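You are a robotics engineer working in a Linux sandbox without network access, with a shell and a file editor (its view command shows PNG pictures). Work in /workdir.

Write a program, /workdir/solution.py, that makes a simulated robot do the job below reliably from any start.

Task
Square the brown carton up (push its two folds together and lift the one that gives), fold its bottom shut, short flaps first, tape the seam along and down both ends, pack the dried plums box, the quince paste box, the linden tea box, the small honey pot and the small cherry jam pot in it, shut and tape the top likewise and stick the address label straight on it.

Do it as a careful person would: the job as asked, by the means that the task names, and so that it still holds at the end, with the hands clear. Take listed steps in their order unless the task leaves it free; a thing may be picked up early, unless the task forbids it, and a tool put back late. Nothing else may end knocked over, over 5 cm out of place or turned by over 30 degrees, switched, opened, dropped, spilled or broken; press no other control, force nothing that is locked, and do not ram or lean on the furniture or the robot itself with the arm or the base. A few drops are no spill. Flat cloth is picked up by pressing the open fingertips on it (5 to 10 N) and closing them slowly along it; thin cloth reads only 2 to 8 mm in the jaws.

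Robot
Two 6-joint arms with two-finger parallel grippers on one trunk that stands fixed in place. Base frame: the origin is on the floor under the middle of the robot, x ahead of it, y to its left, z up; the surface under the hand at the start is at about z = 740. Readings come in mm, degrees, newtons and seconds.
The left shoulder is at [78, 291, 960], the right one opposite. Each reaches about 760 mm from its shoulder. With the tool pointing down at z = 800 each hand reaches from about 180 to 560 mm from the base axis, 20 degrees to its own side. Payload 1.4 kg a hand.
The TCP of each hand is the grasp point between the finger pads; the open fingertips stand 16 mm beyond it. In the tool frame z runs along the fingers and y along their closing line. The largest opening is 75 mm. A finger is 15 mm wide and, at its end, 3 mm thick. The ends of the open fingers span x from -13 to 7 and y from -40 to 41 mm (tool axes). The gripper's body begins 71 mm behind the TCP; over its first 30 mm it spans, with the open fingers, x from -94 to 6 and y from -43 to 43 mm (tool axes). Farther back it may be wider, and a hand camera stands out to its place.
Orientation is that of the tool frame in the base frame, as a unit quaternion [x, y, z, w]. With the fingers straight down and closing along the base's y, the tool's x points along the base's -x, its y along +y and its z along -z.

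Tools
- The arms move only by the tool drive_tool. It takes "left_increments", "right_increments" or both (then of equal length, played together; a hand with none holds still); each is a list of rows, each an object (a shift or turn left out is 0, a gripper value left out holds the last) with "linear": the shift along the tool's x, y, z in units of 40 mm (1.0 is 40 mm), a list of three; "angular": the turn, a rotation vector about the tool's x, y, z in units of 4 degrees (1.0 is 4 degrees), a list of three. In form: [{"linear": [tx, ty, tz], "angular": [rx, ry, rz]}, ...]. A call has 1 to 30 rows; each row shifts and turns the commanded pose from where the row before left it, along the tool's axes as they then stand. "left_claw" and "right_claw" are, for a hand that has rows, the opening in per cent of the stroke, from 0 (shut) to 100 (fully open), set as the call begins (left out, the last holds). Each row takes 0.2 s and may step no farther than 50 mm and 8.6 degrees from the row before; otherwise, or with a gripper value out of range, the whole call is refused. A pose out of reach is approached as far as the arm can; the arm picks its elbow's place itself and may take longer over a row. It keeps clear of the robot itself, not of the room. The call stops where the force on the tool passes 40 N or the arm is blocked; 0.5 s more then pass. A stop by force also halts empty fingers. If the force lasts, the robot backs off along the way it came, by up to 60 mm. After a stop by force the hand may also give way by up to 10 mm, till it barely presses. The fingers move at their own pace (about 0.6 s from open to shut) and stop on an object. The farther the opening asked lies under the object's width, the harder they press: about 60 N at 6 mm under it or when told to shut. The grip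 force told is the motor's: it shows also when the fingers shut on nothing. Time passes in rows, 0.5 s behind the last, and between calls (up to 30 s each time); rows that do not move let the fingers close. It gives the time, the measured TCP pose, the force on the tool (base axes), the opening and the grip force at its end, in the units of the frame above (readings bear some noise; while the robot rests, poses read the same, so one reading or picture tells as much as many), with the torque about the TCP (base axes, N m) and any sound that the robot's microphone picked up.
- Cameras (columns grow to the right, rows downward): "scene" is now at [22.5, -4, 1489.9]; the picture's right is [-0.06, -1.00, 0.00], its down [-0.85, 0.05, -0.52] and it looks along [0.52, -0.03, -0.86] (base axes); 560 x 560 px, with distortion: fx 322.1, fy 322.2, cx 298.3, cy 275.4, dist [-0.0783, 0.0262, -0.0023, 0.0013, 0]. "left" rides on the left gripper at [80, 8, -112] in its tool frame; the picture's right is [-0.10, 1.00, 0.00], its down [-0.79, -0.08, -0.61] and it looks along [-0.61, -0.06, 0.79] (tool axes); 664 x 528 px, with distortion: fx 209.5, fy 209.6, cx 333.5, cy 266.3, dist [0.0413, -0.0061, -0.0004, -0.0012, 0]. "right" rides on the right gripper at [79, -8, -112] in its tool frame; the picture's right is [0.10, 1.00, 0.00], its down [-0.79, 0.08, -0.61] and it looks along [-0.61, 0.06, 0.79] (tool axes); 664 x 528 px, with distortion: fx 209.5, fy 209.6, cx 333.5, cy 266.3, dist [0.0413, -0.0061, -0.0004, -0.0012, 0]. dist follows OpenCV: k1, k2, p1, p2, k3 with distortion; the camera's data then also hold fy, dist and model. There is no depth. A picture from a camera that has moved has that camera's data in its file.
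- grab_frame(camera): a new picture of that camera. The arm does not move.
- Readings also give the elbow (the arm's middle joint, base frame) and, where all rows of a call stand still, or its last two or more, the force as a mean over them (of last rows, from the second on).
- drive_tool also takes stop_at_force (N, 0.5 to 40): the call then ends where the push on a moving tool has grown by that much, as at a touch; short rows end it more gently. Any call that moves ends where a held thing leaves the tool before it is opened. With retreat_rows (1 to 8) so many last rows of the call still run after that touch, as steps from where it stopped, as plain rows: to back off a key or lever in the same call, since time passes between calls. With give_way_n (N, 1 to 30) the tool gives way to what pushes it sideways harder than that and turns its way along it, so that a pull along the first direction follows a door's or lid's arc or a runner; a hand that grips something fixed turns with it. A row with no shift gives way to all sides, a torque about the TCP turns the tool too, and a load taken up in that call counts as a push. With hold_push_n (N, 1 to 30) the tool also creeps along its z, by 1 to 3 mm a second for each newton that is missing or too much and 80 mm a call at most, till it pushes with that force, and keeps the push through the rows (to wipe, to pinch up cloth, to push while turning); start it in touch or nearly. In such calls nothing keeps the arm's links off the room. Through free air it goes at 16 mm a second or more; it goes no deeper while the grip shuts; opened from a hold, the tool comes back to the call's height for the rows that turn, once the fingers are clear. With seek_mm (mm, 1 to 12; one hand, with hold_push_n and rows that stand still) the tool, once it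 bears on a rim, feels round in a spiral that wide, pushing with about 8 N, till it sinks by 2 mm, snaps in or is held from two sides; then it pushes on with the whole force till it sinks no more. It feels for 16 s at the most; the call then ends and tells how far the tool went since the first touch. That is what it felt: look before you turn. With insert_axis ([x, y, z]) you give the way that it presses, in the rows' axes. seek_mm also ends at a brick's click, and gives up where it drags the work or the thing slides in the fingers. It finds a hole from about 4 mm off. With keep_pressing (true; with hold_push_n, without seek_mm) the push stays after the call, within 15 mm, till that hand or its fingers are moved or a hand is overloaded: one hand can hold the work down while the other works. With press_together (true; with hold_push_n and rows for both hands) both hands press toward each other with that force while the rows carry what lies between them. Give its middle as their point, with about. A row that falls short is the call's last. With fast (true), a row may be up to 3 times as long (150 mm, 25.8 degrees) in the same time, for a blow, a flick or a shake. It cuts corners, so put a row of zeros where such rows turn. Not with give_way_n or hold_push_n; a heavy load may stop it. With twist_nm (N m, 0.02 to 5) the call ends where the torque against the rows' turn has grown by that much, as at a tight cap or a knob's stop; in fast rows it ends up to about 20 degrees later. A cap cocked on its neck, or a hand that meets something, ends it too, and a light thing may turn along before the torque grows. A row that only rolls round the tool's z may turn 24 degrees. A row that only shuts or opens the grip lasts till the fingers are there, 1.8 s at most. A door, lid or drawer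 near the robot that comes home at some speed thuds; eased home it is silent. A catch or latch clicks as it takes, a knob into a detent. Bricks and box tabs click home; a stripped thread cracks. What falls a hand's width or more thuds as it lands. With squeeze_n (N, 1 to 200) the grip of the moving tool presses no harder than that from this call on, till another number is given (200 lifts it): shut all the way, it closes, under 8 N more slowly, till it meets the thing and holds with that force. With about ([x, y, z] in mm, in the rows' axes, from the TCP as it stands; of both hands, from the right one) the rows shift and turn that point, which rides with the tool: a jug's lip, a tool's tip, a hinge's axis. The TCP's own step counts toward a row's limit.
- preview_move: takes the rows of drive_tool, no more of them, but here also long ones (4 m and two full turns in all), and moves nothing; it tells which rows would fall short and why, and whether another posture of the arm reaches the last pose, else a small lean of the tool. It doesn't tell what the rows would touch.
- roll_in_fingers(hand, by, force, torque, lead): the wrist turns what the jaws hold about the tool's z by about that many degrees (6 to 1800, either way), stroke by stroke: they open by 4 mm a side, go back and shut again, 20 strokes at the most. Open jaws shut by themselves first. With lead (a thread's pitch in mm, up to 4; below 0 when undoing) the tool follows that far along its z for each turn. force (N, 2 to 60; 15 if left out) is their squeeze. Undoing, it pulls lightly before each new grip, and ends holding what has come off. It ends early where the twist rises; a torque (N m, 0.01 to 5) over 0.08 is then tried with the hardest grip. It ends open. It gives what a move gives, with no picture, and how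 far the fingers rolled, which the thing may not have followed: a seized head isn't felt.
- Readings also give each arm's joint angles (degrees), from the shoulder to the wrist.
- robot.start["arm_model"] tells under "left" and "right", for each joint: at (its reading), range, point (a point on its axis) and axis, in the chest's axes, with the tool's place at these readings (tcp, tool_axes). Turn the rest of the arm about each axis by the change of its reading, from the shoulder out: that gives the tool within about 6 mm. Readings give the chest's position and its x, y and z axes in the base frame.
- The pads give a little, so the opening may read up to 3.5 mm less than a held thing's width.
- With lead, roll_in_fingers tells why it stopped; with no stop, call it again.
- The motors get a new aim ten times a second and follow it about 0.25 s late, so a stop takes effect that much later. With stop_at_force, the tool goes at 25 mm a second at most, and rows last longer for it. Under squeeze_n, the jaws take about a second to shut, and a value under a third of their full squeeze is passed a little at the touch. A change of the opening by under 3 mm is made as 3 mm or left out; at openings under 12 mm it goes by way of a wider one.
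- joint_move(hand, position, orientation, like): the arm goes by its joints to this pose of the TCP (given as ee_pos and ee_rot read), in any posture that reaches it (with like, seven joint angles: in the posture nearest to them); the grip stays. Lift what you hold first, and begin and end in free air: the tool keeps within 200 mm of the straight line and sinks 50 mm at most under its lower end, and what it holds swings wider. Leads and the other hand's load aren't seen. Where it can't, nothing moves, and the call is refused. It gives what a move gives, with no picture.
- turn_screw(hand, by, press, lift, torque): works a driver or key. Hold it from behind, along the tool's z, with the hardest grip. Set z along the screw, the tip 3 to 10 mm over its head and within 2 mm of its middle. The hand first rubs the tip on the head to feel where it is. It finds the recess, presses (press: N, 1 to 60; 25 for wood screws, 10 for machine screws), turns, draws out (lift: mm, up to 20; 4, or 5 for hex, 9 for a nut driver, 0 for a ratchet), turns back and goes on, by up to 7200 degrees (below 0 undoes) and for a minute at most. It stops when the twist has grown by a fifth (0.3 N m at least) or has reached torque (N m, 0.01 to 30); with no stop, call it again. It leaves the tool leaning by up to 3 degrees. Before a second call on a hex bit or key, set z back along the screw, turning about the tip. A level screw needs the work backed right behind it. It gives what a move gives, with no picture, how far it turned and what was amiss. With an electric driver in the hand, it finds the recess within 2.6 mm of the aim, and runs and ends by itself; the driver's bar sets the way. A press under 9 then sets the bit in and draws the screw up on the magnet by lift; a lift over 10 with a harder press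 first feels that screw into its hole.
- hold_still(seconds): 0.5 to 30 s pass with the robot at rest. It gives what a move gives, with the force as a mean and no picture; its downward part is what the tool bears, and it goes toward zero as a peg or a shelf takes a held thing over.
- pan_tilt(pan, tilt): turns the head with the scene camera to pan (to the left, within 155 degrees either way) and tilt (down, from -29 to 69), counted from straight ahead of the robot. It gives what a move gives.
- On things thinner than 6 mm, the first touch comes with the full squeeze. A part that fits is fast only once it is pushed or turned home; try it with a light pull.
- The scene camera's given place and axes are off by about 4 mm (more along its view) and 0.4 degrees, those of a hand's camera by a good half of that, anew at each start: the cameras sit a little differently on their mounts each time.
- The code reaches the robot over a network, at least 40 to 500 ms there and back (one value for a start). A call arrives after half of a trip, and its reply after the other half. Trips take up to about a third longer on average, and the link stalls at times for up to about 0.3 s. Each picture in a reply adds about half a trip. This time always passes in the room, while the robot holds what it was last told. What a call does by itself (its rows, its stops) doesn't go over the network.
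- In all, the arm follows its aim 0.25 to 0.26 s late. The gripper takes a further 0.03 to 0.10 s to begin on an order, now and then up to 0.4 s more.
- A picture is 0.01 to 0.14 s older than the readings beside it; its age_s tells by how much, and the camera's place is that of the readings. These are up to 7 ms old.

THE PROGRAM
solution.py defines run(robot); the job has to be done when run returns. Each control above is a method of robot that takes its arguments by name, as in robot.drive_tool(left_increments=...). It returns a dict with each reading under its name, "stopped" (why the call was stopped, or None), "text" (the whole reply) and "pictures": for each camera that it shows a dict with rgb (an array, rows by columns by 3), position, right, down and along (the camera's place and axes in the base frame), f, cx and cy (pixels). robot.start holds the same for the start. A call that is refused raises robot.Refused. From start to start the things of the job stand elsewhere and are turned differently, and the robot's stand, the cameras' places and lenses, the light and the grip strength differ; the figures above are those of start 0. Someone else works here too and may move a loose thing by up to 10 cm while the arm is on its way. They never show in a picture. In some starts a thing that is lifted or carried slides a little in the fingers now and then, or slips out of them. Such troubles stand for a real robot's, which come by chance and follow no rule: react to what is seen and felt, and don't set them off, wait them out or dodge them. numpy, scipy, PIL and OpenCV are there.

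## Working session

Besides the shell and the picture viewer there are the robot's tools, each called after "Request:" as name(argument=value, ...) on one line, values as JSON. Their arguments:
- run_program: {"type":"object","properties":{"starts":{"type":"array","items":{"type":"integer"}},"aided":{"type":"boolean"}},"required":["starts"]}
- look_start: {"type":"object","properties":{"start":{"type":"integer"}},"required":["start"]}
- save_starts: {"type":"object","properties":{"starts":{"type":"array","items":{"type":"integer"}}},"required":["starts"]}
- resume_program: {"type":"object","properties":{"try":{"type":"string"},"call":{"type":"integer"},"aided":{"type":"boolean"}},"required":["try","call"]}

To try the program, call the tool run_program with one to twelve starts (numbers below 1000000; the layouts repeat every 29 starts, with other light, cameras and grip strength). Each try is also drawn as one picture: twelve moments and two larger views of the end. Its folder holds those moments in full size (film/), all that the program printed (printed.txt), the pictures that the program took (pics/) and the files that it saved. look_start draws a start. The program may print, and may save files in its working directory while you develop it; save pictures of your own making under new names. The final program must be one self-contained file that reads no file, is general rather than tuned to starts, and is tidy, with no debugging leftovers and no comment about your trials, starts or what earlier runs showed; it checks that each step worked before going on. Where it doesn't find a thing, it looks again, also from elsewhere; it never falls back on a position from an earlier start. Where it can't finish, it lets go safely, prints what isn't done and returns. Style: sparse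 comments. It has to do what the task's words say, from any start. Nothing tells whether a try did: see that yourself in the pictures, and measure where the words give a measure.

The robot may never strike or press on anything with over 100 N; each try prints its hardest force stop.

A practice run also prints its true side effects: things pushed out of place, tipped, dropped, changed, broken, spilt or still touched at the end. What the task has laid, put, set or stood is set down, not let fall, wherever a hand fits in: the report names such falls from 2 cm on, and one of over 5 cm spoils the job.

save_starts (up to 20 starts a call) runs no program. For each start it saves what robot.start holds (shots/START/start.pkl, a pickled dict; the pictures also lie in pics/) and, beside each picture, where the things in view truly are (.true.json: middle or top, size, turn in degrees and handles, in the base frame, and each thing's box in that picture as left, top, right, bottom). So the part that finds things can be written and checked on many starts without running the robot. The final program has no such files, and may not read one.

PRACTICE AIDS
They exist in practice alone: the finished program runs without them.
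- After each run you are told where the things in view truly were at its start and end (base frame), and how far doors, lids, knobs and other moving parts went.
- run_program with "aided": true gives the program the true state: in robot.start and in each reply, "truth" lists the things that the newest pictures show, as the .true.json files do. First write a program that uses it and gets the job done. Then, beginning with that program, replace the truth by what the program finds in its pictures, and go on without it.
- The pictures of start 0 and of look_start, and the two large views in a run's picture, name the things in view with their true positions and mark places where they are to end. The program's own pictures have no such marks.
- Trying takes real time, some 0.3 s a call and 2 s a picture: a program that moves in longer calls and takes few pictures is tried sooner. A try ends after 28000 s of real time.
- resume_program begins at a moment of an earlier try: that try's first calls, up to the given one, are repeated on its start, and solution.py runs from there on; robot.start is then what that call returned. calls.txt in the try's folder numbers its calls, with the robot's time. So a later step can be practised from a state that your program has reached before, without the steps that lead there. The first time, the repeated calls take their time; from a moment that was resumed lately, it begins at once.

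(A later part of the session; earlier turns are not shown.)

```bash
cd /workdir; cat src/c_carton.py src/d_view.py
```

```text
from b_motion import *


# ---------------------------------------------------------------- the carton

HALF = np.array([111.7, 76.5, 50.5])      # to the middle of the card; x runs along the seam
FLAP, CARD = 75.5, 3.5
OUTSIDE = HALF + CARD / 2
ON_FLAPS, ON_BOTTOM = TABLE + HALF[2] + FLAP, TABLE + OUTSIDE[2]      # heights of its middle
SHORT_FLAPS, LONG_FLAPS = ((1, 0), (-1, 0)), ((0, 1), (0, -1))
FLAPS = SHORT_FLAPS + LONG_FLAPS
FOOT = [cuboid([-OUTSIDE[0], -OUTSIDE[1], 0], [OUTSIDE[0], OUTSIDE[1], 100])]


def flat_carton():
    """Seen with the long wall of its lower layer on the left; x runs from its bottom flaps to its top flaps."""
    blocks = []
    for a, b, wall in (([-35, 1.75], [185, 1.75], 50.7), ([-185, 11], [35, 11], 50.7), ([35, 11], [185, 5.5], 47.2), ([-185, 7], [-35, 1.75], 47.2)):
        a, b = np.r_[0, a], np.r_[0, b]
        middle, width = frame((a + b) / 2, np.c_[X, unit(b - a), np.cross(X, unit(b - a))]), np.linalg.norm(b - a)
        blocks.append(block(middle, [2 * wall, width, CARD]))
        blocks += [block(middle @ frame(X * end * (wall + FLAP / 2)), [FLAP, width - 6, CARD]) for end in (-1, 1)]
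    return blocks


FLAT, FLAT_FOOT = flat_carton(), [cuboid([-126, -185, 0], [126, 185, 8])]
LOWER_WALL = frame([0, 75, 0])      # in the frame of the flat carton


def tube(base, angle):
    """The carton lying on a long wall, whose middle is at base, and opened by this angle."""
    rise = turn(X, -angle) @ -Y * 2 * HALF[1]
    a, b = np.array([[0, HALF[0], CARD / 2], [0, -HALF[0], CARD / 2]])
    corners = [a, b, b + rise, a + rise]
    return [block(base @ frame((p + q) / 2, np.c_[X, unit(q - p), np.cross(X, unit(q - p))]), [2 * (HALF[2] + FLAP), np.linalg.norm(q - p), CARD])
            for p, q in zip(corners, corners[1:] + corners[:1])]


def flap_frame(box, flap, angle):
    """At an upper flap's hinge: x along it, y out of the flap's outer face, z toward its free edge."""
    out = np.array([*flap, 0.])
    return box @ frame(out * HALF + Z * (HALF[2] - CARD * abs(flap[0])), np.c_[np.cross(out, Z), out, Z] @ turn(X, angle))


def panels(box, angles):
    """The walls, down to the table, and then the upper flaps as blocks."""
    walls, flaps = [], []
    for flap in FLAPS:
        width, hinge = 2 * HALF[abs(flap[0])], flap_frame(box, flap, 0)
        depth = hinge[2, 3] - TABLE
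        walls.append(block(hinge @ frame([0, 0, -depth / 2]), [width + CARD, CARD, depth]))
        flaps.append(block(flap_frame(box, flap, angles[flap]) @ frame([0, 0, FLAP / 2]), [width - 7, CARD, FLAP]))
    return walls + flaps


def solid(box, above=0.):
    """The standing carton as one block, up to so far above its walls."""
    return moved(box, [cuboid([-OUTSIDE[0], -OUTSIDE[1], TABLE - box[2, 3]], OUTSIDE + Z * above)])
from c_carton import *


# ---------------------------------------------------------------- pictures

# hue, its spread, weakest and strongest colouring, darkest and lightest
TINTS = {'card': (-24, 24, .24, 1, -2.2, 1), 'red': (3, 16, .65, 9, -2.5, 1), 'orange': (-38, 14, .55, 9, -2, 1),
         'yellow': (-62, 20, .48, 9, -2, 1), 'purple': (50, 22, .42, 9, -2.2, .1), 'green': (-122, 32, .17, 9, -2, .1),
         'white': (30, 55, .09, .3, .12, 9), 'slate': (78, 30, .17, .7, -2.6, -.45), 'table': (0, 999, -1, .1, -.7, .5)}


class View:
    """A picture with its camera's true pose. Colours are log ratios to the table's green: red/green, blue/green, green."""

    def __init__(self, picture, pose, balls=(), green=None):
        self.pose, self.tints = pose, {}
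        self.focal, self.middle = np.array([picture['f'], picture['fy']]), np.array([picture['cx'], picture['cy']])
        self.dist = np.array(picture['dist'], float)
        self.rgb = cv2.GaussianBlur(np.asarray(picture['rgb'], np.float32), (0, 0), .6) + 6
        self.clear = np.ones(self.rgb.shape[:2], np.float32)
        self.hide(balls)
        red, mid, blue = np.log(self.rgb).transpose(2, 0, 1)
        colour = np.dstack([red - mid, blue - mid, mid])
        spots = grid(np.arange(380, 700, 8), np.arange(-500, 500, 8), TABLE)
        seen = self.at(colour, spots)[self.at(self.clear, spots, 0) > .9]
        seen = seen[(seen[:, 0] < 0) & (seen[:, 1] < 0) & (seen[:, :2].sum(1) < -.16) & (seen[:, 2] > 3.9)]
        self.green = np.median(seen, 0) if green is None or len(seen) > 600 else green
        self.colour = (colour - self.green).astype(np.float32)

    def hide(self, balls):
        ring = np.radians(np.arange(0, 360, 30))
        for *centre, radius in balls:
            ray = centre - self.pose[:3, 3]
            if ray @ self.pose[:3, 2] > radius + np.linalg.norm(ray) * .35:
                across = pointing(ray, self.pose[:3, 1] + .1)[:, :2] * (radius + 3 + np.linalg.norm(ray) / 60)
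                self.fill(self.clear, centre + np.c_[np.cos(ring), np.sin(ring)] @ across.T, 0)

    def fill(self, layer, points, value=1):
        corners = np.clip(self.project(points), -3000, 3000) * 16
        cv2.fillConvexPoly(layer, cv2.convexHull(corners.astype(np.int32)), value, shift=4)

    def project(self, points, pose=None):
        pose = self.pose if pose is None else pose
        v = (np.asarray(points, float) - pose[:3, 3]) @ pose[:3, :3]
        x, y = np.moveaxis(v[..., :2] / np.maximum(v[..., 2:], 1e-3), -1, 0)
        k1, k2, p1, p2, k3 = self.dist
        r = np.minimum(x * x + y * y, 5)
        bent = np.stack([x * k + 2 * p1 * x * y + p2 * (r + 2 * x * x), y * k + 2 * p2 * x * y + p1 * (r + 2 * y * y)], -1)
        return bent * self.focal + self.middle

    def read(self, layer, pixels, outside=np.nan):
        flat = np.clip(pixels, -9, 9999).astype(np.float32).reshape(-1, 2)
        rows = np.pad(flat, ((0, 1024 - len(flat) % 1024), (0, 0))).reshape(-1, 1024, 2)
        values = cv2.remap(layer, rows, None, cv2.INTER_LINEAR, borderValue=(outside,) * 4)
        return values.reshape(-1, *layer.shape[2:])[:len(flat)].reshape(*pixels.shape[:-1], *layer.shape[2:])

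    def at(self, layer, points, outside=np.nan):
        return self.read(layer, self.project(points), outside)

    def ground(self, pixels, height=TABLE):
        lens = np.array([[self.focal[0], 0, self.middle[0]], [0, self.focal[1], self.middle[1]], [0, 0, 1]])
        flat = cv2.undistortPoints(np.reshape(pixels, (-1, 1, 2)).astype(float), lens, self.dist)[:, 0]
        rays = np.c_[flat, np.ones(len(flat))] @ self.pose[:3, :3].T
        return self.pose[:3, 3] + rays * ((height - self.pose[2, 3]) / np.minimum(rays[:, 2], -1e-3))[:, None]

    def tint(self, name):
        """For each pixel, from 0 to 1, whether it has this colour."""
        if name == 'any':
            return 1 - self.tint('table')
        if name not in self.tints:
            hue, spread, weakest, strongest, darkest, lightest = TINTS[name]
            red, blue, light = self.colour.transpose(2, 0, 1)
            strength, off = np.hypot(red, blue), np.abs(wrap(np.degrees(np.arctan2(blue, red)) - hue))
            tests = (spread - off) / 8, (strength - weakest) / .06, (strongest - strength) / .06, (light - darkest) / .2, (lightest - light) / .2
            self.tints[name] = np.clip(np.min(tests, 0) + .5, 0, 1).astype(np.float32)
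        return self.tints[name]

    def cover(self, blocks):
        layer = np.zeros_like(self.clear)
        for pose, half in blocks:
            self.fill(layer, apply(pose, HULL * half))
        return layer


HULL = grid(*[[-1, 0, 1]] * 3).reshape(-1, 3)


# ---------------------------------------------------------------- fitting blocks to pictures

def struck(blocks, eye, targets, depth):
    """Whether the rays from the eye toward the targets meet a block within so many times their length."""
    hit = np.zeros(len(targets), bool)
    for pose, half in blocks:
        axes = np.linalg.inv(pose[:3, :3]).T
        start, rays = (eye - pose[:3, 3]) @ axes, (targets - eye) @ axes + 1e-9
        ends = np.array([-half - start, half - start])[:, None] / rays
        enter, leave = ends.min(0).max(1), ends.max(0).min(1)
        hit |= (enter < leave) & (enter < depth) & (leave > 0)
    return hit


def outline(blocks, eye, step):
    """Points on the blocks' visible contours: place, direction, outward normal, block, and whether only background lies beyond."""
    rows = []
    for index, (pose, half) in enumerate(blocks):
        seen = np.linalg.solve(pose[:3, :3], eye - pose[:3, 3])
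        for k, a, b in itertools.product(np.flatnonzero(half > 4), (-1, 1), (-1, 1)):
            i, j = (k + 1) % 3, (k + 2) % 3
            if (a * seen[i] > half[i]) != (b * seen[j] > half[j]):
                count = max(1, int(2 * half[k] / step))
                corner = a * half[i] * pose[:3, i] + b * half[j] * pose[:3, j]
                normal = unit(np.cross(pose[:3, k], pose[:3, 3] + corner - eye))
                normal *= np.sign(normal @ (a * pose[:3, i] + b * pose[:3, j]))
                places = pose[:3, 3] + corner + np.outer((np.arange(count) + .5) / count * 2 - 1, half[k] * pose[:3, k])
                rows.append(np.c_[places, np.tile([*pose[:3, k], *normal, index], (count, 1))])
    rows = np.vstack(rows)
    rows = rows[~struck(blocks, eye, rows[:, :3] + rows[:, 6:9] * .4, 1.008)]
    places, normals = rows[:, :3], rows[:, 6:9]
    free = ~np.any([struck(blocks, eye, places + normals * out, np.inf) for out in (.4, 4, 8)], 0)
    return places, rows[:, 3:6], normals, rows[:, 9].astype(int), free


def stretched(blocks):
    return np.array([pose * np.r_[half, 1] for pose, half in blocks])


def find_edges(view, blocks, tint, reach, step=8, inner=False):
    """Looks across the contours for the picture's edges. Returns block, place in it, pixel and normal of each, and the share found."""
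    places, along, out, owner, free = outline(blocks, view.pose[:3, 3], step)
    pixels = view.project(places)
    normals = (view.project(places + along) - pixels) @ [[0, 1], [-1, 0]]
    normals /= np.linalg.norm(normals, axis=1, keepdims=True) + 1e-9
    normals *= np.sign(((view.project(places + out) - pixels) * normals).sum(1, keepdims=True))
    shifts = np.arange(-reach - 2.5, reach + 2.6, .5)
    spots = pixels[:, None] + shifts[:, None] * normals[:, None]
    member, rgb = view.read(view.tint(tint), spots, 0), view.read(view.rgb, spots, 0)
    clear = ndimage.minimum_filter1d(view.read(view.clear, spots, 0), 11)[:, 5:-5] > .9
    change = rgb[:, 6:-4] - rgb[:, 4:-6]
    inside, beyond = np.maximum(member[:, :-10], member[:, 2:-8]), member[:, 10:]
    contrast = np.linalg.norm(change, axis=-1)
    rim = (inside > .5) & (beyond < .5)
    hue = np.linalg.norm(change - change.mean(-1, keepdims=True), axis=-1)
    facing = np.array([abs(pose[:3, half.argmin()] @ unit(pose[:3, 3] - view.pose[:3, 3])) > .3 for pose, half in blocks])
    strength = np.where(free[:, None], rim * (hue + contrast * .1) * 4, inner * facing[owner, None] * (inside > .5) * contrast) * clear
    best = (strength * (1 - .3 * (shifts[5:-5] / reach) ** 2)).argmax(1)
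    top = strength[np.arange(len(best)), best]
    weights = np.clip(strength - top[:, None] * .6, 0, None) * (np.abs(np.arange(strength.shape[1]) - best[:, None]) <= 3)
    pixels = pixels + normals * (weights @ shifts[5:-5] / (weights.sum(1) + 1e-9))[:, None]
    visible = clear[:, int(2 * reach)] & ((places - view.pose[:3, 3]) @ view.pose[:3, 2] > 20)
    found = (top > 8) & visible
    local = np.einsum('nij,nj->ni', np.linalg.inv(stretched(blocks))[owner, :3], np.c_[places, np.ones(len(places))])
    return owner[found], local[found], pixels[found], normals[found], (found & free).sum() / ((visible & free).sum() + 3)


def fit(views, model, guess, spread, tint, reaches=(10, 6, 4, 3, 2), cameras=None, worth=40, **options):
    """Adjusts the values from which model makes blocks (and cameras the views' poses). Also gives the share of the outline that matches."""
    guess = np.array(guess, float)
    values, spread = guess.copy(), np.broadcast_to(spread, guess.shape)

    def errors(values):
        poses = stretched(model(values))
        parts = []
        for view, camera, (owner, local, pixels, normals, _) in zip(views, cameras(values) if cameras else [None] * len(views), edges):
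            places = np.einsum('nij,nj->ni', poses[owner, :3, :3], local) + poses[owner, :3, 3]
            parts.append(((view.project(places, camera) - pixels) * normals).sum(1))
        return np.concatenate(parts)

    for reach in reaches:
        edges = [find_edges(view, model(values), tint, reach, **options) for view in views]
        counts = [len(found[0]) for found in edges]
        trust = np.repeat(np.minimum(1, worth / (np.array(counts) + 1)), counts) / max(.7, reach / 4) ** 2
        error = errors(values)
        slopes = np.transpose([errors(values + step) - error for step in np.diag(spread / 100)]) * 100
        change, pull = np.zeros(len(values)), (values - guess) / spread
        for scale in (.6, .35, .25):
            weighted = slopes.T * trust / (1 + ((error + slopes @ change) / max(.7, reach * scale)) ** 2) ** 2
            change = -np.linalg.solve(weighted @ slopes + np.eye(len(values)), weighted @ error + pull)
        values = values + change * spread
        for view, camera in zip(views, cameras(values) if cameras else ()):
            view.pose = camera
    close = np.mean(np.abs(errors(values)) < 1.5) if sum(counts) else 0
    return values, close * np.mean([found[-1] for found in edges])


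def misses(view, blocks, tint):
    """How many points of the contours have no edge in the picture."""
    places, _, out, _, free = outline(blocks, view.pose[:3, 3], 6)
    pixels = view.project(places)
    normals = view.project(places + out) - pixels
    spots = pixels[:, None] + np.arange(-3, 4)[:, None] * (normals / (np.linalg.norm(normals, axis=1, keepdims=True) + 1e-9))[:, None]
    member, light = view.read(view.tint(tint), spots, 0), view.read(view.colour, spots, 0)[..., 2]
    step = np.abs(light[:, 3:-1] - light[:, 1:-3]).max(1)
    edge = member[:, :2].max(1) * np.where(free, 1 - member[:, -1], np.minimum(step / .25, 1))
    return (1 - edge) @ (view.read(view.clear, spots, 0).min(1) > .9)


def search(view, blocks, tint, middle, spread, step, yaws, beyond=None):
    """The best (match, x, y, yaw) on a grid for blocks on the table: the colour just inside their outline and not just outside."""
    offsets = np.arange(-spread, spread + 1, step)
    shifts, best = grid(offsets, offsets, 0).reshape(-1, 1, 3), (-1, 0, 0, 0)
    member, other = view.tint(tint), view.tint(beyond) if beyond else 1 - view.tint(tint)
    for yaw in yaws:
        places, _, out, _, free = outline(moved(stand(*middle, yaw), blocks), view.pose[:3, 3], max(6, step))
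        inner, outer = (view.project(places[free] + out[free] * side * max(4, step * .8) + shifts) for side in (-1, 1))
        clear = view.read(view.clear, inner, 0) * view.read(view.clear, outer, 0)
        match = (view.read(member, inner, 0) * view.read(other, outer, 0) * clear).sum(1) / (.8 * clear.sum(1) + .2 * free.sum() + 1)
        best = max(best, (match.max(), *(middle + shifts[match.argmax(), 0, :2]), yaw))
    return best


def patches(view, tint, least, height, region=None):
    """Middles of the colour's patches of at least so many square mm, on the plane at that height; the largest first."""
    mask = ((view.tint(tint) * view.clear > .5) * (1 if region is None else region)).astype(np.uint8)
    found = []
    for contour in cv2.findContours(cv2.morphologyEx(mask, cv2.MORPH_CLOSE, np.ones((3, 3))), cv2.RETR_EXTERNAL, cv2.CHAIN_APPROX_NONE)[0]:
        hull = cv2.convexHull(view.ground(contour, height)[:, :2].astype(np.float32))
        moments = cv2.moments(hull)
        if moments['m00'] > least:
            found.append((moments['m00'], np.array([moments['m10'], moments['m01']]) / moments['m00'], hull[:, 0]))
    return sorted(found, key=lambda patch: -patch[0])
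```

```bash
cd /workdir; cat src/e_eyes.py
```

```text
from d_view import *


# ---------------------------------------------------------------- the things

def drum(x, y, radius, low, high):
    return [block(frame([x, y, (low + high) / 2], turn(Z, yaw)), [1.96 * radius, .53 * radius, high - low]) for yaw in range(0, 180, 30)]


class Thing:
    """Something that stands on the table. It is known by marks, blocks of one colour, and maybe by spots of another colour.
    From close by, other blocks and their colour may serve better."""

    def __init__(self, name, tint, marks, body, yaws, second=None, close=None, weight=.8, middle=(0, 0, 20)):
        self.name, self.tint, self.marks, self.body, self.yaws, self.second = name, tint, marks, body, yaws, second
        self.size, self.weight, self.middle, self.round = body[0][1] * 2, weight, np.array(middle, float), len(yaws) == 1
        self.sign, self.close = second[0] if tint == 'any' else tint, close or (tint, marks)
        self.pose = self.doubted = self.set_aside = None


def packet(name, tint, length, width, height):
    body = [cuboid([-length / 2, -width / 2, 0], [length / 2, width / 2, height])]
    ring = [[x * (length / 2 - 1), y * (width / 2 - 1), height / 2] for x, y in itertools.product(np.linspace(-1, 1, 5), repeat=2) if max(abs(x), abs(y)) == 1]
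    return Thing(name, 'any', body, body, range(0, 180, 10), (tint, ring), (tint, body))


def pot(name, lid):
    ring = level(np.arange(0, 360, 20)) * 24 + Z * 40
    return Thing(name, 'white', drum(0, 0, 19, 42.5, 43.5), [cuboid([-25, -25, 0], [25, 25, 43])], [0], (lid, ring), (lid, drum(0, 0, 25.5, 33, 43)))


def all_things():
    """The goods come in the order of packing."""
    around = range(0, 360, 8)
    return (Thing('tape gun', 'red', [cuboid([-88, -10, 14.5], [40, 9, 43.5]), *drum(100, 26, 36.5, 53, 54)],
                  [cuboid([-88, -12, 14], [50, 12, 44]), cuboid([50, -24, 0], [150, 76, 56]), cuboid([150, -45, 0], [219, 5, 58])], around,
                  weight=4.5, middle=(76, 14, 34)),
            Thing('address label', 'white', [cuboid([-57, -38, 74.8], [57, 38, 75.2])],
                  [cuboid([-40, -60, 0], [86, 60, 75]), cuboid([-57, -38, 70], [0, 38, 75])], around,
                  ('slate', grid([45, 65, 75], [-50, -44, 44, 50], 73).reshape(-1, 3))),
            packet('dried plums box', 'purple', 85, 52, 36), packet('linden tea box', 'green', 75, 50, 40),
            pot('honey pot', 'yellow'), pot('cherry jam pot', 'red'), packet('quince paste box', 'yellow', 75, 48, 28))


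LEAFLET = [block(frame(axes=turn(Y, 28)) @ frame([1, 0, 149]), [2, 420, 298])]
LOOK_UP = unit([0, -.37, 1])      # the middle of what the fingers leave clear of a hand camera's picture
ATTITUDES = np.concatenate([turn(level(way), lean) @ DOWN @ turn(Z, np.arange(0, 360, 15))
                            for lean in range(0, 85, 12) for way in np.arange(0, 360, 360 / max(1, round(lean / 2.6)))])
PARKED = np.array([-60., -10, 85, 78, 90, 0])


# ---------------------------------------------------------------- looking

def diverse(postures, start, count):
    """Some of the postures that differ most, in an order that is short to go through."""
    scaled, picked = postures / [20, 20, 25, 25, 20, 50], []
    for _ in range(min(count, len(postures))):
        picked.append(np.linalg.norm(scaled[:, None] - scaled[picked], axis=-1).min(1).argmax() if picked else
                      np.abs(scaled - scaled.mean(0)).sum(1).argmin())
    while picked:
        start = postures[picked.pop(np.abs(postures[picked] - start).max(1).argmin())]
        yield start


class Eyes(Mover):
    def __init__(self, robot):
        super().__init__(robot)
        self.greens, self.head, self.head_error, self.table, self.leaflet = {}, None, np.zeros(6), None, None
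        self.scene = None, None
        self.gun, self.label, *self.goods = all_things()
        self.base, self.opening, self.box, self.sealed = None, 2, None, False
        self.angles, self.seen = dict.fromkeys(FLAPS, 0.), dict.fromkeys(FLAPS, 0.)

    def look(self, camera='scene'):
        if camera != 'scene':
            self.wait(.5)
        elif self.scene[0] is self.reply:
            return self.scene[1]
        picture = self.robot.grab_frame(camera=camera)['pictures'][camera]
        balls = [arm.balls(arm.q)[0] for arm in self.arms.values() if arm.side != camera]
        if camera == 'scene':
            pose = nudge(camera_pose(picture), self.head_error)
        else:
            arm = self.arms[camera]
            pose, hand = arm.pose @ arm.lens, np.vstack([hand_balls(arm.width), arm.load])
            hand = hand[np.linalg.norm(hand[:, :3] - arm.lens[:3, 3], axis=1) > 70]
            balls.append(np.c_[apply(arm.pose, hand[:, :3]), hand[:, 3]])
        view = View(picture, pose, np.vstack(balls), self.greens.get(camera))
        self.greens[camera] = view.green
        if camera == 'scene':
            self.scene = self.reply, view
        return view

    def seek(self, name, finder, hands=True):
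        """Hands pictures to the finder until it finds something: with the head turned this way and that, then from the hands."""
        for pan, tilt in (0, 56), (14, 52), (-14, 60):
            if (pan, tilt) != self.head:
                self.take(self.robot.pan_tilt(pan=pan, tilt=tilt))
                self.head = pan, tilt
            found = finder(self.look())
            if found is not None:
                return found
        for y in (400, -400, 150, -150) if hands else ():
            arm = self.left if y > 0 else self.right
            for q in diverse(self.outlooks(arm, [self.table[0][0, 3] - 120, y, TABLE], 330, 450), arm.aim, 2):
                self.travel(arm, q)
                found = finder(self.look(arm.side))
                if found is not None:
                    return found
        raise Trouble('%s is not in view' % name)

    def park(self, *arms):
        for arm in arms or sorted(self.arms.values(), key=lambda arm: -arm.goal[2, 3]):
            if np.abs(arm.aim - PARKED).max() > 3:
                self.travel(arm, PARKED, pace=8)

    def outlooks(self, arm, target, near=260, far=400, scatter=(30, 50, 0)):
        """Joint angles from which the hand's camera has a clear look at a place."""
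        axes = ATTITUDES[ATTITUDES[:, 2, 2] < -.5]
        axes = axes[self.dice.integers(len(axes), size=3000)]
        sight = axes @ arm.lens[:3, :3] @ LOOK_UP
        eyes = target + self.dice.normal(size=(3000, 3)) * scatter - sight * self.dice.uniform(near, far, (3000, 1))
        q, reach = arm.joints(tip_at(eyes, axes, arm.lens[:3, 3]))
        q = q[(reach > 8) & (sight[:, 2] < -.65)][:500]
        return q[self.room(arm, q, 35) > 0] if len(q) else q

    def find_flat(self, view):
        found = []
        for _, middle, _ in patches(view, 'card', 50000, TABLE + 8, self.tabletop(view)):
            _, *guess = search(view, FLAT_FOOT, 'card', middle, 100, 12.5, range(0, 180, 4))
            for yaw in 0, 180:
                values, share = fit([view], lambda v: moved(stand(*v), FLAT), np.add(guess, [0, 0, yaw]), [30, 30, 10], 'card', (8, 5, 3, 2))
                slots = apply(stand(*values), grid([-110, -95, -80, -65, 65, 80, 95, 110], 35 + np.arange(-9, 10), 12))
                light = np.nanmean(view.at(view.colour, slots)[..., 2], 0)
                found.append((share + np.median(light) - light[5:-5].min(), stand(*values)))
        score, pose = max(found, key=lambda f: f[0], default=(0, None))
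        return pose if score > .6 else None

    def tabletop(self, view, margin=0):
        return view.cover([(self.table[0], self.table[1] + [margin, margin, 0])])

    def find_table(self, view):
        spots = grid(np.arange(100, 1200, 5), np.arange(-900, 900, 5), TABLE)
        top = (view.at(view.tint('table') * view.clear, spots, 0) > .5).astype(np.uint8)
        top = cv2.morphologyEx(top, cv2.MORPH_OPEN, np.ones((13, 13)))
        parts = ndimage.label(top)[0]
        points = spots[(np.bincount(parts.ravel())[parts] > 1500) & (top > 0)][:, :2]
        if len(points) < 8000:
            return None
        middle, size, yaw = cv2.minAreaRect(points.astype(np.float32))
        size = size if abs(wrap(yaw, 180)) < 45 else size[::-1]
        self.table = block(stand(*middle, wrap(yaw, 90)), [*size, 1])
        self.blocks['table'] = [block(self.table[0] @ frame(-Z * 50), [*size, 100])]
        return True

    def find_leaflet(self, view):
        lower = [(LEAFLET[0][0] @ frame([0, 0, -99]), np.array([1, 210, 50]))]
        middle = apply(self.table[0], [80, 0, 0])[:2]
        _, *guess = max(search(view, lower, 'white', middle + [0, y], 140, 14, range(-24, 25, 4), 'table') for y in (-140, 140))
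        values, share = fit([view], lambda v: moved(stand(*v), LEAFLET), guess, [10, 10, 3], 'white', (4, 3, 2))
        if share < .25:
            return None
        self.leaflet = stand(*values)
        self.blocks['leaflet'] = moved(self.leaflet, [(LEAFLET[0][0] @ frame([30, 0, 0]), LEAFLET[0][1] + [30, 0, 0])])
        return True

    def match(self, view, thing, middle, spread):
        """How well the thing matches the view at the best pose near a place, and that pose."""
        def second(pose):
            return view.at(view.tint(thing.second[0]), apply(pose, thing.second[1]), 0).mean() if thing.second else 1

        score, *guess = search(view, thing.marks, thing.tint, middle, spread, max(3, spread / 5), thing.yaws)
        values, share = fit([view], lambda v: moved(stand(*v), thing.marks), guess, [6, 6, 6], thing.tint, (4, 3, 2), step=5)
        pose = max((stand(*values) @ frame(axes=turn(Z, yaw)) for yaw in (0, 180)), key=second)
        score = search(view, thing.marks, thing.tint, pose[:2, 3], 0, 1, [spot(pose)[2]])[0]
        return (score + share) / 2 * min(1, second(pose) * 4), pose

    def find(self, view, thing):
        """The thing's pose, near its last place or anywhere on the table."""
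        if thing.pose is not None:
            score, pose = self.match(view, thing, thing.pose[:2, 3], 15)
            if score > .55:
                return pose
        taken = [b for name, blocks in self.blocks.items() if name not in (thing.name, 'table', 'leaflet', 'things') for b in blocks]
        region = self.tabletop(view, 20) * (1 - view.cover(moved(self.leaflet, LEAFLET)))
        area = thing.marks[0][1][:2].prod() * 4 * (3 if thing.round else 1)
        height = TABLE + thing.marks[0][0][2, 3] + thing.marks[0][1][2] / 2
        tries = [self.match(view, thing, middle, 90 if thing is self.gun else 20)
                 for size, middle, _ in patches(view, thing.sign, area * .3, height, region)[:9] if size < area * 5]
        tries = [(score, pose) for score, pose in tries if all(box_distance(np.r_[apply(pose, thing.middle), 0], *b) > 0 for b in taken)]
        score, pose = max(tries, key=lambda t: t[0], default=(0, None))
        return pose if score > .45 else None

    def place(self, thing, pose):
        thing.pose = pose
        self.blocks[thing.name] = [] if pose is None else moved(pose, thing.body)

    def see(self, *things):
        """Brings the places of things up to date, from one picture where it can."""
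        self.park()
        view = self.look()
        for thing in things:
            pose = self.find(view, thing)
            self.place(thing, self.seek('the ' + thing.name, lambda other: self.find(other, thing)) if pose is None else pose)

    def confirm(self, arm, thing):
        """A last look with the hand that is about to take the thing."""
        view, here, (tint, shape), turns = self.look(arm.side), spot(thing.pose), thing.close, .1 if thing.round else 6
        _, *guess = search(view, shape, tint, here[:2], 15, 3, here[2] + np.array([-turns, 0, turns]))
        values, share = fit([view], lambda v: moved(stand(*v), shape), [*guess, TABLE], [6, 6, turns, 2.5], tint, (10, 6, 4, 3), step=4)
        if share > (.35 if thing.round else .55):
            self.place(thing, stand(*values))
        elif thing.doubted is None or np.linalg.norm(thing.doubted - thing.pose[:2, 3]) > 10:
            thing.doubted = thing.pose[:2, 3]
            raise Trouble('the %s is not where it was' % thing.name)

    def locate(self, model, guesses, spread, options=(), tint='card'):
        """The values of a model of the carton, x, y and yaw first, that fit the picture best. The first guess is the likeliest;
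        options are (index, value) to try besides."""
        def refine(view, values):
            for inner, reaches in (False, (12, 8, 5)), (True, (5, 3, 2)):
                values, share = fit([view], model, values, spread, tint, reaches, inner=inner, worth=80)
            return misses(view, model(values), tint), share, values

        def finder(view):
            fits = []
            for guess in np.array(guesses, float):
                found = refine(view, guess)
                if found[1] < .75:
                    shape = moved(inverse(stand(*guess[:3])), model(guess))
                    _, *place = search(view, shape, tint, guess[:2], 132, 12, guess[2] + np.arange(-42, 43, 7))
                    found = max(found, refine(view, np.r_[place, guess[3:]]), key=lambda f: f[1])
                if found[1] > .55:
                    fits.append((found[0] + 6 * bool(fits), found[2]))
            least, best = min(fits, key=lambda f: f[0], default=(0, None))
            for index, value in options if fits else ():
                other = np.r_[best[:index], value, best[index + 1:]]
                if abs(value - best[index]) > 15 and misses(view, model(other), tint) < least:
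                    missed, _, other = refine(view, other)
                    if missed < least - 9:
                        least, best = missed, other
            return best

        self.park()
        return self.seek('the carton', finder, hands=False)

    def see_tube(self):
        """The lying carton: where its lower wall is, and how far it is open."""
        guesses = [[*spot(self.base), angle] for angle in sorted({self.opening, 3, 25, 50, 90}, key=lambda a: abs(a - self.opening))]
        *place, self.opening = self.locate(lambda v: tube(stand(*v[:3]), v[3]), guesses, [20, 20, 8, 12])
        self.base = stand(*place)
        if self.opening < 8:
            self.base, self.opening = self.seek('the flat carton', self.find_flat) @ LOWER_WALL, 2
        self.blocks['carton'] = tube(self.base, self.opening)

    def see_box(self):
        """The standing carton and its flaps; one that was to be folded may have stayed as it was."""
        def model(values):
            box = stand(*values[:3], height)
            box[:3, 1] += box[:3, 0] * np.radians(values[3])
            if self.sealed:
                return solid(box)
            return panels(box, dict(zip(FLAPS, values[4:]))) + [block(box @ frame(-Z * 49), [226, 156, 6])] * int(height < ON_FLAPS)

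        height, changed = self.box[2, 3], [flap for flap in FLAPS if abs(self.angles[flap] - self.seen[flap]) > 20]
        guesses = itertools.product(*[(self.angles[flap], self.seen[flap])[:1 + (flap in changed and not self.sealed)] for flap in FLAPS])
        options = [*itertools.product((6, 7), (-15, 0, 25, 35, 45, 55, 90)), *itertools.product((4, 5), (0, 25, 50, 80))] * (not self.sealed)
        values = self.locate(model, [[*spot(self.box), 0, *angles] for angles in guesses], [20, 20, 8, 1.5, 10, 10, 10, 10], options)
        self.seen = dict(zip(FLAPS, values[4:]))
        self.note(stand(*values[:3], height), {flap: angle for flap, angle in self.seen.items() if abs(angle - self.angles[flap]) > 4})

    def note(self, box, angles=()):
        self.box = box
        self.angles.update(angles)
        self.blocks['carton'] = solid(box, FLAP * np.cos(np.radians(np.clip(min(self.angles.values()), 0, 90))))

    def calibrate(self, views, readings, flat):
        """Fits the arms' and cameras' errors to views of the flat carton: the scene camera's, then each hand's at its joint readings."""
        arms = list(self.arms.values())
        lenses, head = [arm.lens for arm in arms], views[0].pose

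        def cameras(values):
            self.head_error, poses = values[3:9], [nudge(head, values[3:9])]
            for arm, lens, (offset, mount, base) in zip(arms, lenses, values[9:].reshape(2, 3, 6)):
                arm.offset, arm.lens = offset, lens @ nudge(np.eye(4), mount)
                place, astray = arm.nominal([[5, 20, 100, 60, 90, 5] + offset * k for k in (0, 1)])[:, :3, 3]
                arm.base = nudge(frame(place), base) @ frame(-astray)
                poses += list(arm.forward(readings[arm] + arm.slack(readings[arm])) @ arm.lens)
            return poses

        spread = np.r_[20, 20, 5, 4, 4, 5, .4, .4, .4, np.tile([.5, .8, .6, 3.5, 2, 4, 2.5, 2.5, 3, .25, .25, .25, 3, 3, 3, .25, .8, .3], 2)]
        values, share = fit(views, lambda v: moved(stand(*v[:3]), FLAT), np.r_[spot(flat), np.zeros(42)], spread, 'card',
                            (45, 30, 20, 12, 8, 5, 4, 3), cameras, worth=25, step=12)
        cameras(values if share > .6 else values * 0)
        for arm in arms:
            arm.aim = arm.q
        return stand(*values[:3]) if share > .6 else None

    def survey(self):
        """Finds the table and calibrates on the flat carton."""
        self.blocks['things'] = [cuboid([150, -700, TABLE], [900, 700, TABLE + 80])]
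        self.blocks['leaflet'] = [block(frame([560, 0, TABLE], turn(Y, 35)) @ frame([50, 0, 170]), [100, 900, 340])]
        self.park()
        self.seek('the table', lambda view: self.find_table(view) and self.find_leaflet(view), hands=False)
        for _ in range(3):
            flat, views, readings = self.seek('the flat carton', self.find_flat, hands=False), [], {}
            for arm in self.arms.values():
                for q in diverse(self.outlooks(arm, flat[:3, 3]), arm.aim, 9):
                    self.travel(arm, q, pace=8)
                    views.append(self.look(arm.side))
                    readings.setdefault(arm, []).append(arm.read_q)
                self.park(arm)
            views.insert(0, self.look())
            again = self.find_flat(views[0])
            if again is not None and np.abs(gap(flat, again)).max() < 5:
                flat = self.calibrate(views, {arm: np.array(q) for arm, q in readings.items()}, again)
                if flat is not None:
                    self.base = flat @ LOWER_WALL
                    self.blocks['carton'] = tube(self.base, self.opening)
                    self.see(self.gun, self.label, *sorted(self.goods, key=lambda thing: thing.round))
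                    del self.blocks['things']
                    return True
        raise Trouble('the cameras do not agree on the flat carton')
```

```bash
cd /workdir; cat src/f_plan.py src/g_hands.py
```

```text
from e_eyes import *


# ---------------------------------------------------------------- planning

ROOMY, GOOD = 22, 11      # room, roughly in mm to spare
EASY, UNEASE = np.array([0, 30, 90, 20, 90, 0]), np.array([0, .005, .005, .01, .015, .005])
CELL, ORIGIN = 4, np.array([0, -900])
CHART = grid(np.arange(0, 1100, CELL), np.arange(-900, 900, CELL), TABLE, 0)


def around(wish, reach=(150, 180, 30)):
    """Places (x, y, yaw) about a wished one, and their costs."""
    offsets = ways(*[np.arange(-r, r + 1, step) for r, step in zip(reach, (15, 15, 6))]).T
    return wish + offsets, np.linalg.norm(offsets * [1, 1, 2.5], axis=1)


def screen(point, normal, thick=16):
    """An upright partition that keeps two hands apart."""
    return block(frame(point + Z * 200, turn(Z, heading(normal))), [thick, 420, 600])


def blend(axes, marks, values):
    return Slerp(marks, Rotation.from_matrix(axes))(np.clip(values, marks[0], marks[-1])).as_matrix()


class Planner(Eyes):
    def clearance(self, arm, q, near, ignore, excuse):
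        """The hand works close to the near blocks, and may touch them with what lies within excuse of its tip. Near balls are the other arm."""
        balls = arm.balls(q)
        away = np.linalg.norm((hand_balls(arm.width)[:, :3] - TIP)[:, ::2], axis=1)
        spare = np.r_[np.full(LINK_BALLS, 4), np.interp(away, [0, 80], [16, 6]), np.full(len(arm.load), 24)]
        excused = spare + np.pad(99 * (away < excuse), (LINK_BALLS, len(arm.load)))
        room = [self.self_room(arm, q) * 3 + 6, self.distance(balls, (*ignore, 'table')), (box_distance(balls, *self.blocks['table'][0]) + spare).min(-1)]
        room += [(box_distance(balls, *b) + excused).min(-1) if isinstance(b, tuple) else ball_distance(balls, b) - 25 for b in near]
        return np.min(room, 0)

    def pick(self, arm, stages, cost=0., ignore=('carton',), excuse=10, width=0, **state):
        """The room of the best way through some stages, and its index. A stage is (a tool pose for each way, what is near)."""
        q, reach = arm.joints(np.reshape(np.broadcast_arrays(*[poses for poses, _ in stages]), (len(stages), -1, 4, 4)))
        room = np.minimum(reach.min(0) * 1.5, ROOMY) - 99 * (np.abs(np.diff(q, axis=0)).max((0, 2), initial=0) > 100)
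        cost = cost + np.abs(q - EASY).mean(0) @ UNEASE

        def loss(ways):
            return (ROOMY - room[ways]) ** 2 / 20 + cost[ways]

        order = np.argsort(loss(slice(None)))
        best, least = order[0], np.inf
        with arm.as_if(**state):
            for some in np.split(order[room[order] > -2][:700], range(8, 700, 50)):
                for row, (_, near), arm.width in zip(q, stages, np.broadcast_to(width, len(stages))):
                    some = some[loss(some) < least]
                    if len(some):
                        room[some] = np.minimum(room[some], self.clearance(arm, row[some], near, ignore, excuse))
                if len(some) and loss(some).min() < least:
                    best, least = some[loss(some).argmin()], loss(some).min()
        return room[best], best

    def stroke(self, arm, keys):
        """Room and tool axes for the closed tip at each key (a place, what is near), turning as little as it can."""
        layers, total = [], 0
        for place, near in keys:
            q, reach = arm.joints(tip_at(place, ATTITUDES))
            some = np.flatnonzero((reach > 1) & (ATTITUDES[:, 2, 2] < -.45))
            if not len(some):
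                return -99, None
            with arm.as_if(width=0):
                room = np.minimum(np.minimum(reach[some] * 1.5, ROOMY), self.clearance(arm, q[some], near, ('carton',), 10))
            kept = np.argsort(2 * np.abs(q[some] - EASY) @ UNEASE - room)[:400]
            some, room, before = some[kept], room[kept], None
            if layers:
                change = np.linalg.norm((q[some, None] - layers[-1][1]) * [1, 1, 1, 1, 1, .6], axis=-1)
                steps = total + (change / 15) ** 2
                before, total = steps.argmin(1), steps.min(1)
            total = total + (ROOMY - room) ** 2 / 10
            layers.append((some, q[some], before, room))
        index, axes, least = total.argmin(), [], ROOMY
        for some, _, before, room in layers[::-1]:
            axes.insert(0, ATTITUDES[some[index]])
            least, index = min(least, room[index]), None if before is None else before[index]
        return least, np.array(axes)

    def balls_at(self, arm, poses, **state):
        with arm.as_if(**state):
            return arm.balls(arm.joints(poses)[0])

    def gauge(self, body, ignore, overhang, reserved=()):
        """A function that tells how far a body, stood at places (x, y, yaw), keeps from other things and from the table's edge."""
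        blocks = [b for name, blocks in self.blocks.items() if name not in (*ignore, 'table') for b in blocks] + list(reserved)
        pose, half = self.table
        chart = overhang - box_distance(CHART, pose, half + Z * 999)
        for pose, half in blocks:
            chart = np.minimum(chart, box_distance(CHART + [0, 0, max(0, pose[2, 3] - half[2] - TABLE), 0], pose, half))
        points = np.vstack([apply(pose, ways(*[np.linspace(-h, h, int(h / 14) + 2) for h in half[:2]], [0]).T) for pose, half in body])

        def leeway(places):
            x, y, yaw = np.reshape(places, (-1, 3)).T
            spots = np.c_[x, y][:, None] + points[:, :2] @ turn(Z, -yaw)[:, :2, :2]
            cells = np.clip(np.rint((spots - ORIGIN) / CELL).astype(int), 0, np.array(chart.shape) - 1)
            return chart[cells[..., 0], cells[..., 1]].min(1)

        return leeway

    def site(self, leeway, places, cost, judge, tries=50):
        """The cheapest free place where the judge finds good room, or else the roomiest: its room and its pose."""
        free = leeway(places)
        places = places[free > 4][np.argsort((cost + 3 * np.clip(30 - free, 0, None))[free > 4])]
        best = (-99, None)
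        for count in range(tries):
            if not len(places) or best[0] >= GOOD - count * 4 / tries:
                break
            room = judge(stand(*places[0]))
            best = max(best, (room, stand(*places[0])), key=lambda b: b[0])
            places = places[np.linalg.norm((places - places[0]) * [1, 1, 2.5], axis=1) > np.clip((GOOD - room) * 2.5, 20, 60)]
        return best

    def way(self, leeway, start, end):
        """Places along a free way from one pose to another, in short steps."""
        start, end = spot(start), spot(end)
        end[2] = start[2] + wrap(end[2] - start[2])
        vias = start + (end - start) * self.dice.uniform(size=(600, 3)) + self.dice.normal(size=(600, 3)) * [50, 50, 8]
        vias[0] = (start + end) / 2
        lengths = np.linalg.norm(np.array([vias - start, vias - end]) * [1, 1, 2.5], axis=-1)
        least, best = np.minimum(leeway([start, end]) - 1, 10), (-np.inf, None)
        for i in np.argsort(lengths.sum(0)):
            steps = (lengths[:, i] // 7 + 2).astype(int)
            places = np.vstack([np.linspace(start, vias[i], steps[0]), np.linspace(vias[i], end, steps[1])[1:]])
            spare = (leeway(places) - np.minimum(10, np.minimum(least[0] + np.arange(len(places)), least[1] + np.arange(len(places))[::-1]))).min()
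            best = max(best, (spare, places), key=lambda b: b[0])
            if spare >= 0:
                break
        if best[0] < -14:
            raise Trouble('no free way for the carton')
        return best[1]
from f_plan import *


# ---------------------------------------------------------------- taking, putting and sliding things

STAND_OFF, PINCH_WIDTH = 55, 46


def grasps(thing):
    """Tool poses in the thing's frame, and their costs."""
    if thing.weight > 2:
        along, lean = ways((12, 4, -4, -12), (35, 28, 42, 50, 20, 12, 4))
        return frame(xyz(along, 0, 26), turn(Y, -lean) @ DOWN), np.abs(along - 12) * .3 + np.abs(lean - 35) * .1
    yaw, lean, sway, twist = ways(range(0, 360, 15 if thing.round else 180), range(0, 51, 10), (0, -8, 8, -16, 16), [0] if thing.round else (0, -12, 12, -24, 24))
    poses = tip_at(Z * (thing.size[2] - 6), turn(Z, yaw + twist) @ turn(Y, -lean) @ turn(X, sway) @ DOWN, [-3, 0, 3])
    clear = (poses[:, 2] @ ways([6], (-40, 40), [15], [1])).min(1) > 4
    return poses[clear], (np.abs(lean - 10) * .08 + np.abs(sway) * .4 + np.abs(twist) * .35)[clear]


def pinches(ends_only=False):
    """Pinches of a long flap, in its frame: at its ends, and from above."""
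    end, slant, flip, radius = ways((-1, 1), range(40, 111, 10), (0, 180), (58, 46))
    ends = frame(xyz(97 * end, 0, radius), turn(Y, slant * end) @ DOWN @ turn(Z, flip))
    along, slant, flip = ways((0, -45, 45), range(-45, 46, 15), (0, 180))
    return ends if ends_only else np.concatenate([frame(xyz(along, 0, 50), turn(Y, slant) @ DOWN @ turn(Z, flip)), ends])


def pressing(leans):
    """Tool axes that set the end of the fingers, which grips, on a level face."""
    yaw, lean, sway = ways(range(0, 360, 15), leans, (0, -12, 12))
    return turn(Z, yaw) @ turn(Y, -lean) @ turn(X, sway) @ DOWN, np.abs(lean) * .05 + np.abs(sway) * .15


def enough(room, what):
    if room < 0:
        raise Trouble('there is no room to ' + what)


class Hands(Planner):
    def __init__(self, robot):
        super().__init__(robot)
        self.reserved = []

    def arm_for(self, thing):
        return self.right if thing.round or thing is self.gun else self.left

    def reach(self, arm, pose, opening, mm=STAND_OFF, thing=None):
        """To a pose along the fingers; where it is a thing's, after a last look at that."""
        self.grip(arm, opening, squeeze_n=200)
        self.come(arm, back(pose, mm))
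        if thing:
            grasp = inverse(thing.pose) @ pose
            self.confirm(arm, thing)
            pose = thing.pose @ grasp
            self.slide(arm, back(pose, mm * .6))
        self.slide(arm, pose, mm=8)
        self.settle(arm)
        return pose

    def release(self, arm, opening, mm=STAND_OFF):
        self.grip(arm, opening, squeeze_n=200)
        arm.hold(None)
        self.slide(arm, back(arm.goal, mm))

    def lean_on(self, arm, first, last):
        """Changes the force with which the hand presses down, where it is."""
        self.push((arm, [arm.goal] * 4, np.outer(np.linspace(first, last, 5)[1:], -Z)))

    def plan_taking(self, thing, pose, tools, cost=0., ignore=()):
        stages = [(back(pose @ tools, mm), moved(pose, thing.body)) for mm in (STAND_OFF, 0)] + [(lifted(pose @ tools, 45), [])]
        return self.pick(self.arm_for(thing), stages, cost, (thing.name, *ignore), excuse=35, width=75 - 19 * (thing is self.gun))

    def choose_grasp(self, thing, tools, cost=0.):
        room, way = self.plan_taking(thing, thing.pose, tools, cost)
        enough(room, 'take the ' + thing.name)
        return tools[way]

    def take_up(self, thing, grasp):
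        arm, gun = self.arm_for(thing), thing is self.gun
        pose = self.reach(arm, thing.pose @ grasp, 56 if gun else 75, thing=thing)
        self.grip(arm, 0, squeeze_n=200 if gun else 15)
        arm.hold(thing, grasp)
        self.place(thing, None)
        self.check_held(arm, pose @ inverse(grasp))
        self.slide(arm, lifted(pose, 15), mm=4)
        self.slide(arm, lifted(pose, 45))
        self.check_held(arm, pose @ inverse(grasp))

    def check_held(self, arm, last=None):
        thing = arm.thing
        askew = np.abs(arm.grasp[:3, 1]) @ [0 if thing.round else 32, 0, 16]
        if not -7 < arm.width - thing.size[1] < 5 + askew:
            self.place(thing, stand(*spot(arm.pose @ inverse(arm.grasp) if last is None else last)))
            arm.hold(None)
            raise Trouble('the %s is not in the hand' % thing.name)

    def put_down(self, arm, pose):
        thing, tool = arm.thing, pose @ arm.grasp
        self.come(arm, lifted(tool, 40))
        self.check_held(arm)
        self.slide(arm, lifted(tool, 8), lifted(tool, -2), mm=5)
        arm.weight = 0
        self.push((arm, [tool] * 3))
        self.place(thing, pose)
        self.release(arm, min(75, arm.width + 24))

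    def free_site(self, thing, places, cost, needs, ignore=()):
        """A place where the thing can be set down and taken with each of some sets of grasps."""
        def judge(pose):
            return min(self.plan_taking(thing, pose, tools, ignore=ignore)[0] for tools in needs)

        arm = self.arm_for(thing)
        for tools in needs:
            if tools.ndim == 2:
                fits = np.minimum(*[arm.joints(lifted(stand(*places.T) @ tools, mm))[1] for mm in (0, 45)]) > 7
                places, cost = places[fits], cost[fits]
        leeway = self.gauge(thing.body, (thing.name, *ignore), 25 if thing is self.gun else -10, self.reserved)
        room, pose = self.site(leeway, places, cost, judge, 100)
        enough(room, 'set the %s down' % thing.name)
        return pose

    def drag(self, arms, places, height, holds, near=(), ignore=('carton',)):
        """Slides something along places, or as far as the hands can, with their tips pressing on it at one of the sets of points."""
        axes, cost = pressing((-12, 0, 12, 24, 32) + (38, 44) * (len(arms) == 1))
        best = (-99,)
        for share, hold in itertools.product((1, .6, .35), holds):
            poses = stand(*places[:max(2, int(len(places) * share))].T, height)
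            points = (poses[:, :3, :3] @ np.transpose(hold)).transpose(2, 0, 1) + poses[:, :3, 3]
            points = points[np.argsort(-points[..., 1].mean(1))]
            keys = [(0, 30)] + [(k, 0) for k in np.linspace(0, len(poses) - 1, 7).astype(int)]
            nears = [moved(poses[k], near) + [screen(points[:, k].mean(0), points[0, k] - points[-1, k])] * (len(arms) - 1) for k, _ in keys]
            picks = [self.pick(arm, [(tip_at(own[k] + Z * up, axes), blocks) for (k, up), blocks in zip(keys, nears)], cost, ignore, width=0)
                     for arm, own in zip(arms, points)]
            best = max(best, (min(picks)[0] + share * 4, points, [axes[way] for _, way in picks]), key=lambda b: b[0])
            if min(picks)[0] >= GOOD - 2:
                break
        enough(best[0] - 4, 'slide the ' + ignore[0])
        paths = [(arm, tip_at(own, way)) for arm, own, way in zip(arms, *best[1:])]
        for arm, path in paths:
            self.grip(arm, 0)
            self.come(arm, lifted(path[0], 30))
        self.push(*[(arm, line(arm.goal, path[0], 6)) for arm, path in paths])
        self.push(*[(arm, [path[0]] * 3, np.outer([2, 5, 7], -Z)) for arm, path in paths])
        moves = []
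        for arm, path in paths:
            ahead = np.gradient(path[:, :3, 3], axis=0)
            moves.append((arm, path, ahead / (np.linalg.norm(ahead, axis=1, keepdims=True) + .5) * 4 - Z * 7))
        self.push(*moves)
        self.push(*[(arm, [path[-1]] * 3, np.outer([5, 2, 0], -Z)) for arm, path in paths])
        self.push(*[(arm, line(path[-1], lifted(path[-1], 30))) for arm, path in paths])
        return stand(*places[len(paths[0][1]) - 1])

    def coax(self, thing):
        """Slides a thing that the fingers cannot get round to where they can."""
        def judge(pose):
            if leeway(np.linspace(here, spot(pose), 12)).min() < min(leeway(here)[0] - 3, 6):
                return -10
            return min(self.plan_taking(thing, frame(short * (thing.pose - pose)[:3, 3]) @ pose, grasps(thing)[0])[0] for short in (0, .3))

        here, leeway = spot(thing.pose), self.gauge(thing.body, [thing.name], -10)
        room, goal = self.site(leeway, *around(here, (120, 120, 0)), judge, 80)
        enough(room, 'take the ' + thing.name)
        holds = [[(x, 0, 0)] for x in (0, 12, -12)]
        self.place(thing, self.drag([self.arm_for(thing)], np.linspace(here, spot(goal), 16), TABLE + thing.size[2], holds, ignore=[thing.name]))

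    def pinch(self, arm, pose, opening=PINCH_WIDTH, mm=45):
        self.reach(arm, pose, opening, mm)
        if not 1.2 < self.grip(arm, 0) < 7:
            raise Trouble('the fingers have missed the flap')

    def carry(self, places):
        """Slides the open carton along places, or as far as a hand can, by one of its long flaps."""
        grips, best = pinches(), (-99,)
        for share, flap, arm in itertools.product((1, .6, .35), LONG_FLAPS[::-1], self.arms.values()):
            boxes = stand(*places[:max(2, int(len(places) * share))].T, self.box[2, 3])
            stages = [(back(flap_frame(boxes[k], flap, self.angles[flap]) @ grips, mm), panels(boxes[k], self.angles))
                      for k, mm in ((0, 45), (0, 0), (len(boxes) // 2, 0), (-1, 0), (-1, 45))]
            room, way = self.pick(arm, stages, np.abs(grips[:, 0, 3]) * .03, width=[36, 36, 3, 36, 36])
            best = max(best, (room + share * 4, arm, flap_frame(boxes, flap, self.angles[flap]) @ grips[way], boxes[-1]), key=lambda b: b[0])
            if room >= GOOD - 2:
                break
        room, arm, path, box = best
        enough(room - 4, 'move the carton')
        self.pinch(arm, path[0])
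        self.push((arm, [*lifted(path, 2), path[-1]]))
        self.note(box)
        self.settle(arm, times=2)
        self.release(arm, PINCH_WIDTH, 45)

    def ready(self, plan, wish, reach=(150, 180, 30)):
        """Moves the standing carton till the plan has room, and gives the plan's details."""
        height, leeway = self.box[2, 3] - TABLE, self.gauge(FOOT, ['carton'], 15, self.reserved)
        for least in 9, 5, 3, 3, -99:
            room, *details = plan(self.box)
            fit = min(room, leeway(spot(self.box))[0] + 12)
            if fit >= least:
                break
            better, goal = self.site(leeway, *around(wish, reach), lambda pose: plan(lifted(pose, height))[0])
            if better < fit + 2:
                break
            places = self.way(self.gauge(FOOT, ['carton'], 30), self.box, goal)
            if self.sealed:
                pairs = [[(x, y, 0), (-x, -y, 0)] for x, y in ((90, 0), (85, 45), (85, -45))]
                body = [cuboid(-OUTSIDE - Z * OUTSIDE, OUTSIDE * [1, 1, 0])]
                self.note(lifted(self.drag([self.left, self.right], places, self.box[2, 3] + OUTSIDE[2], pairs, body), height))
            else:
                self.carry(places)
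            self.see_box()
        enough(room, 'work on the carton')
        return details
```

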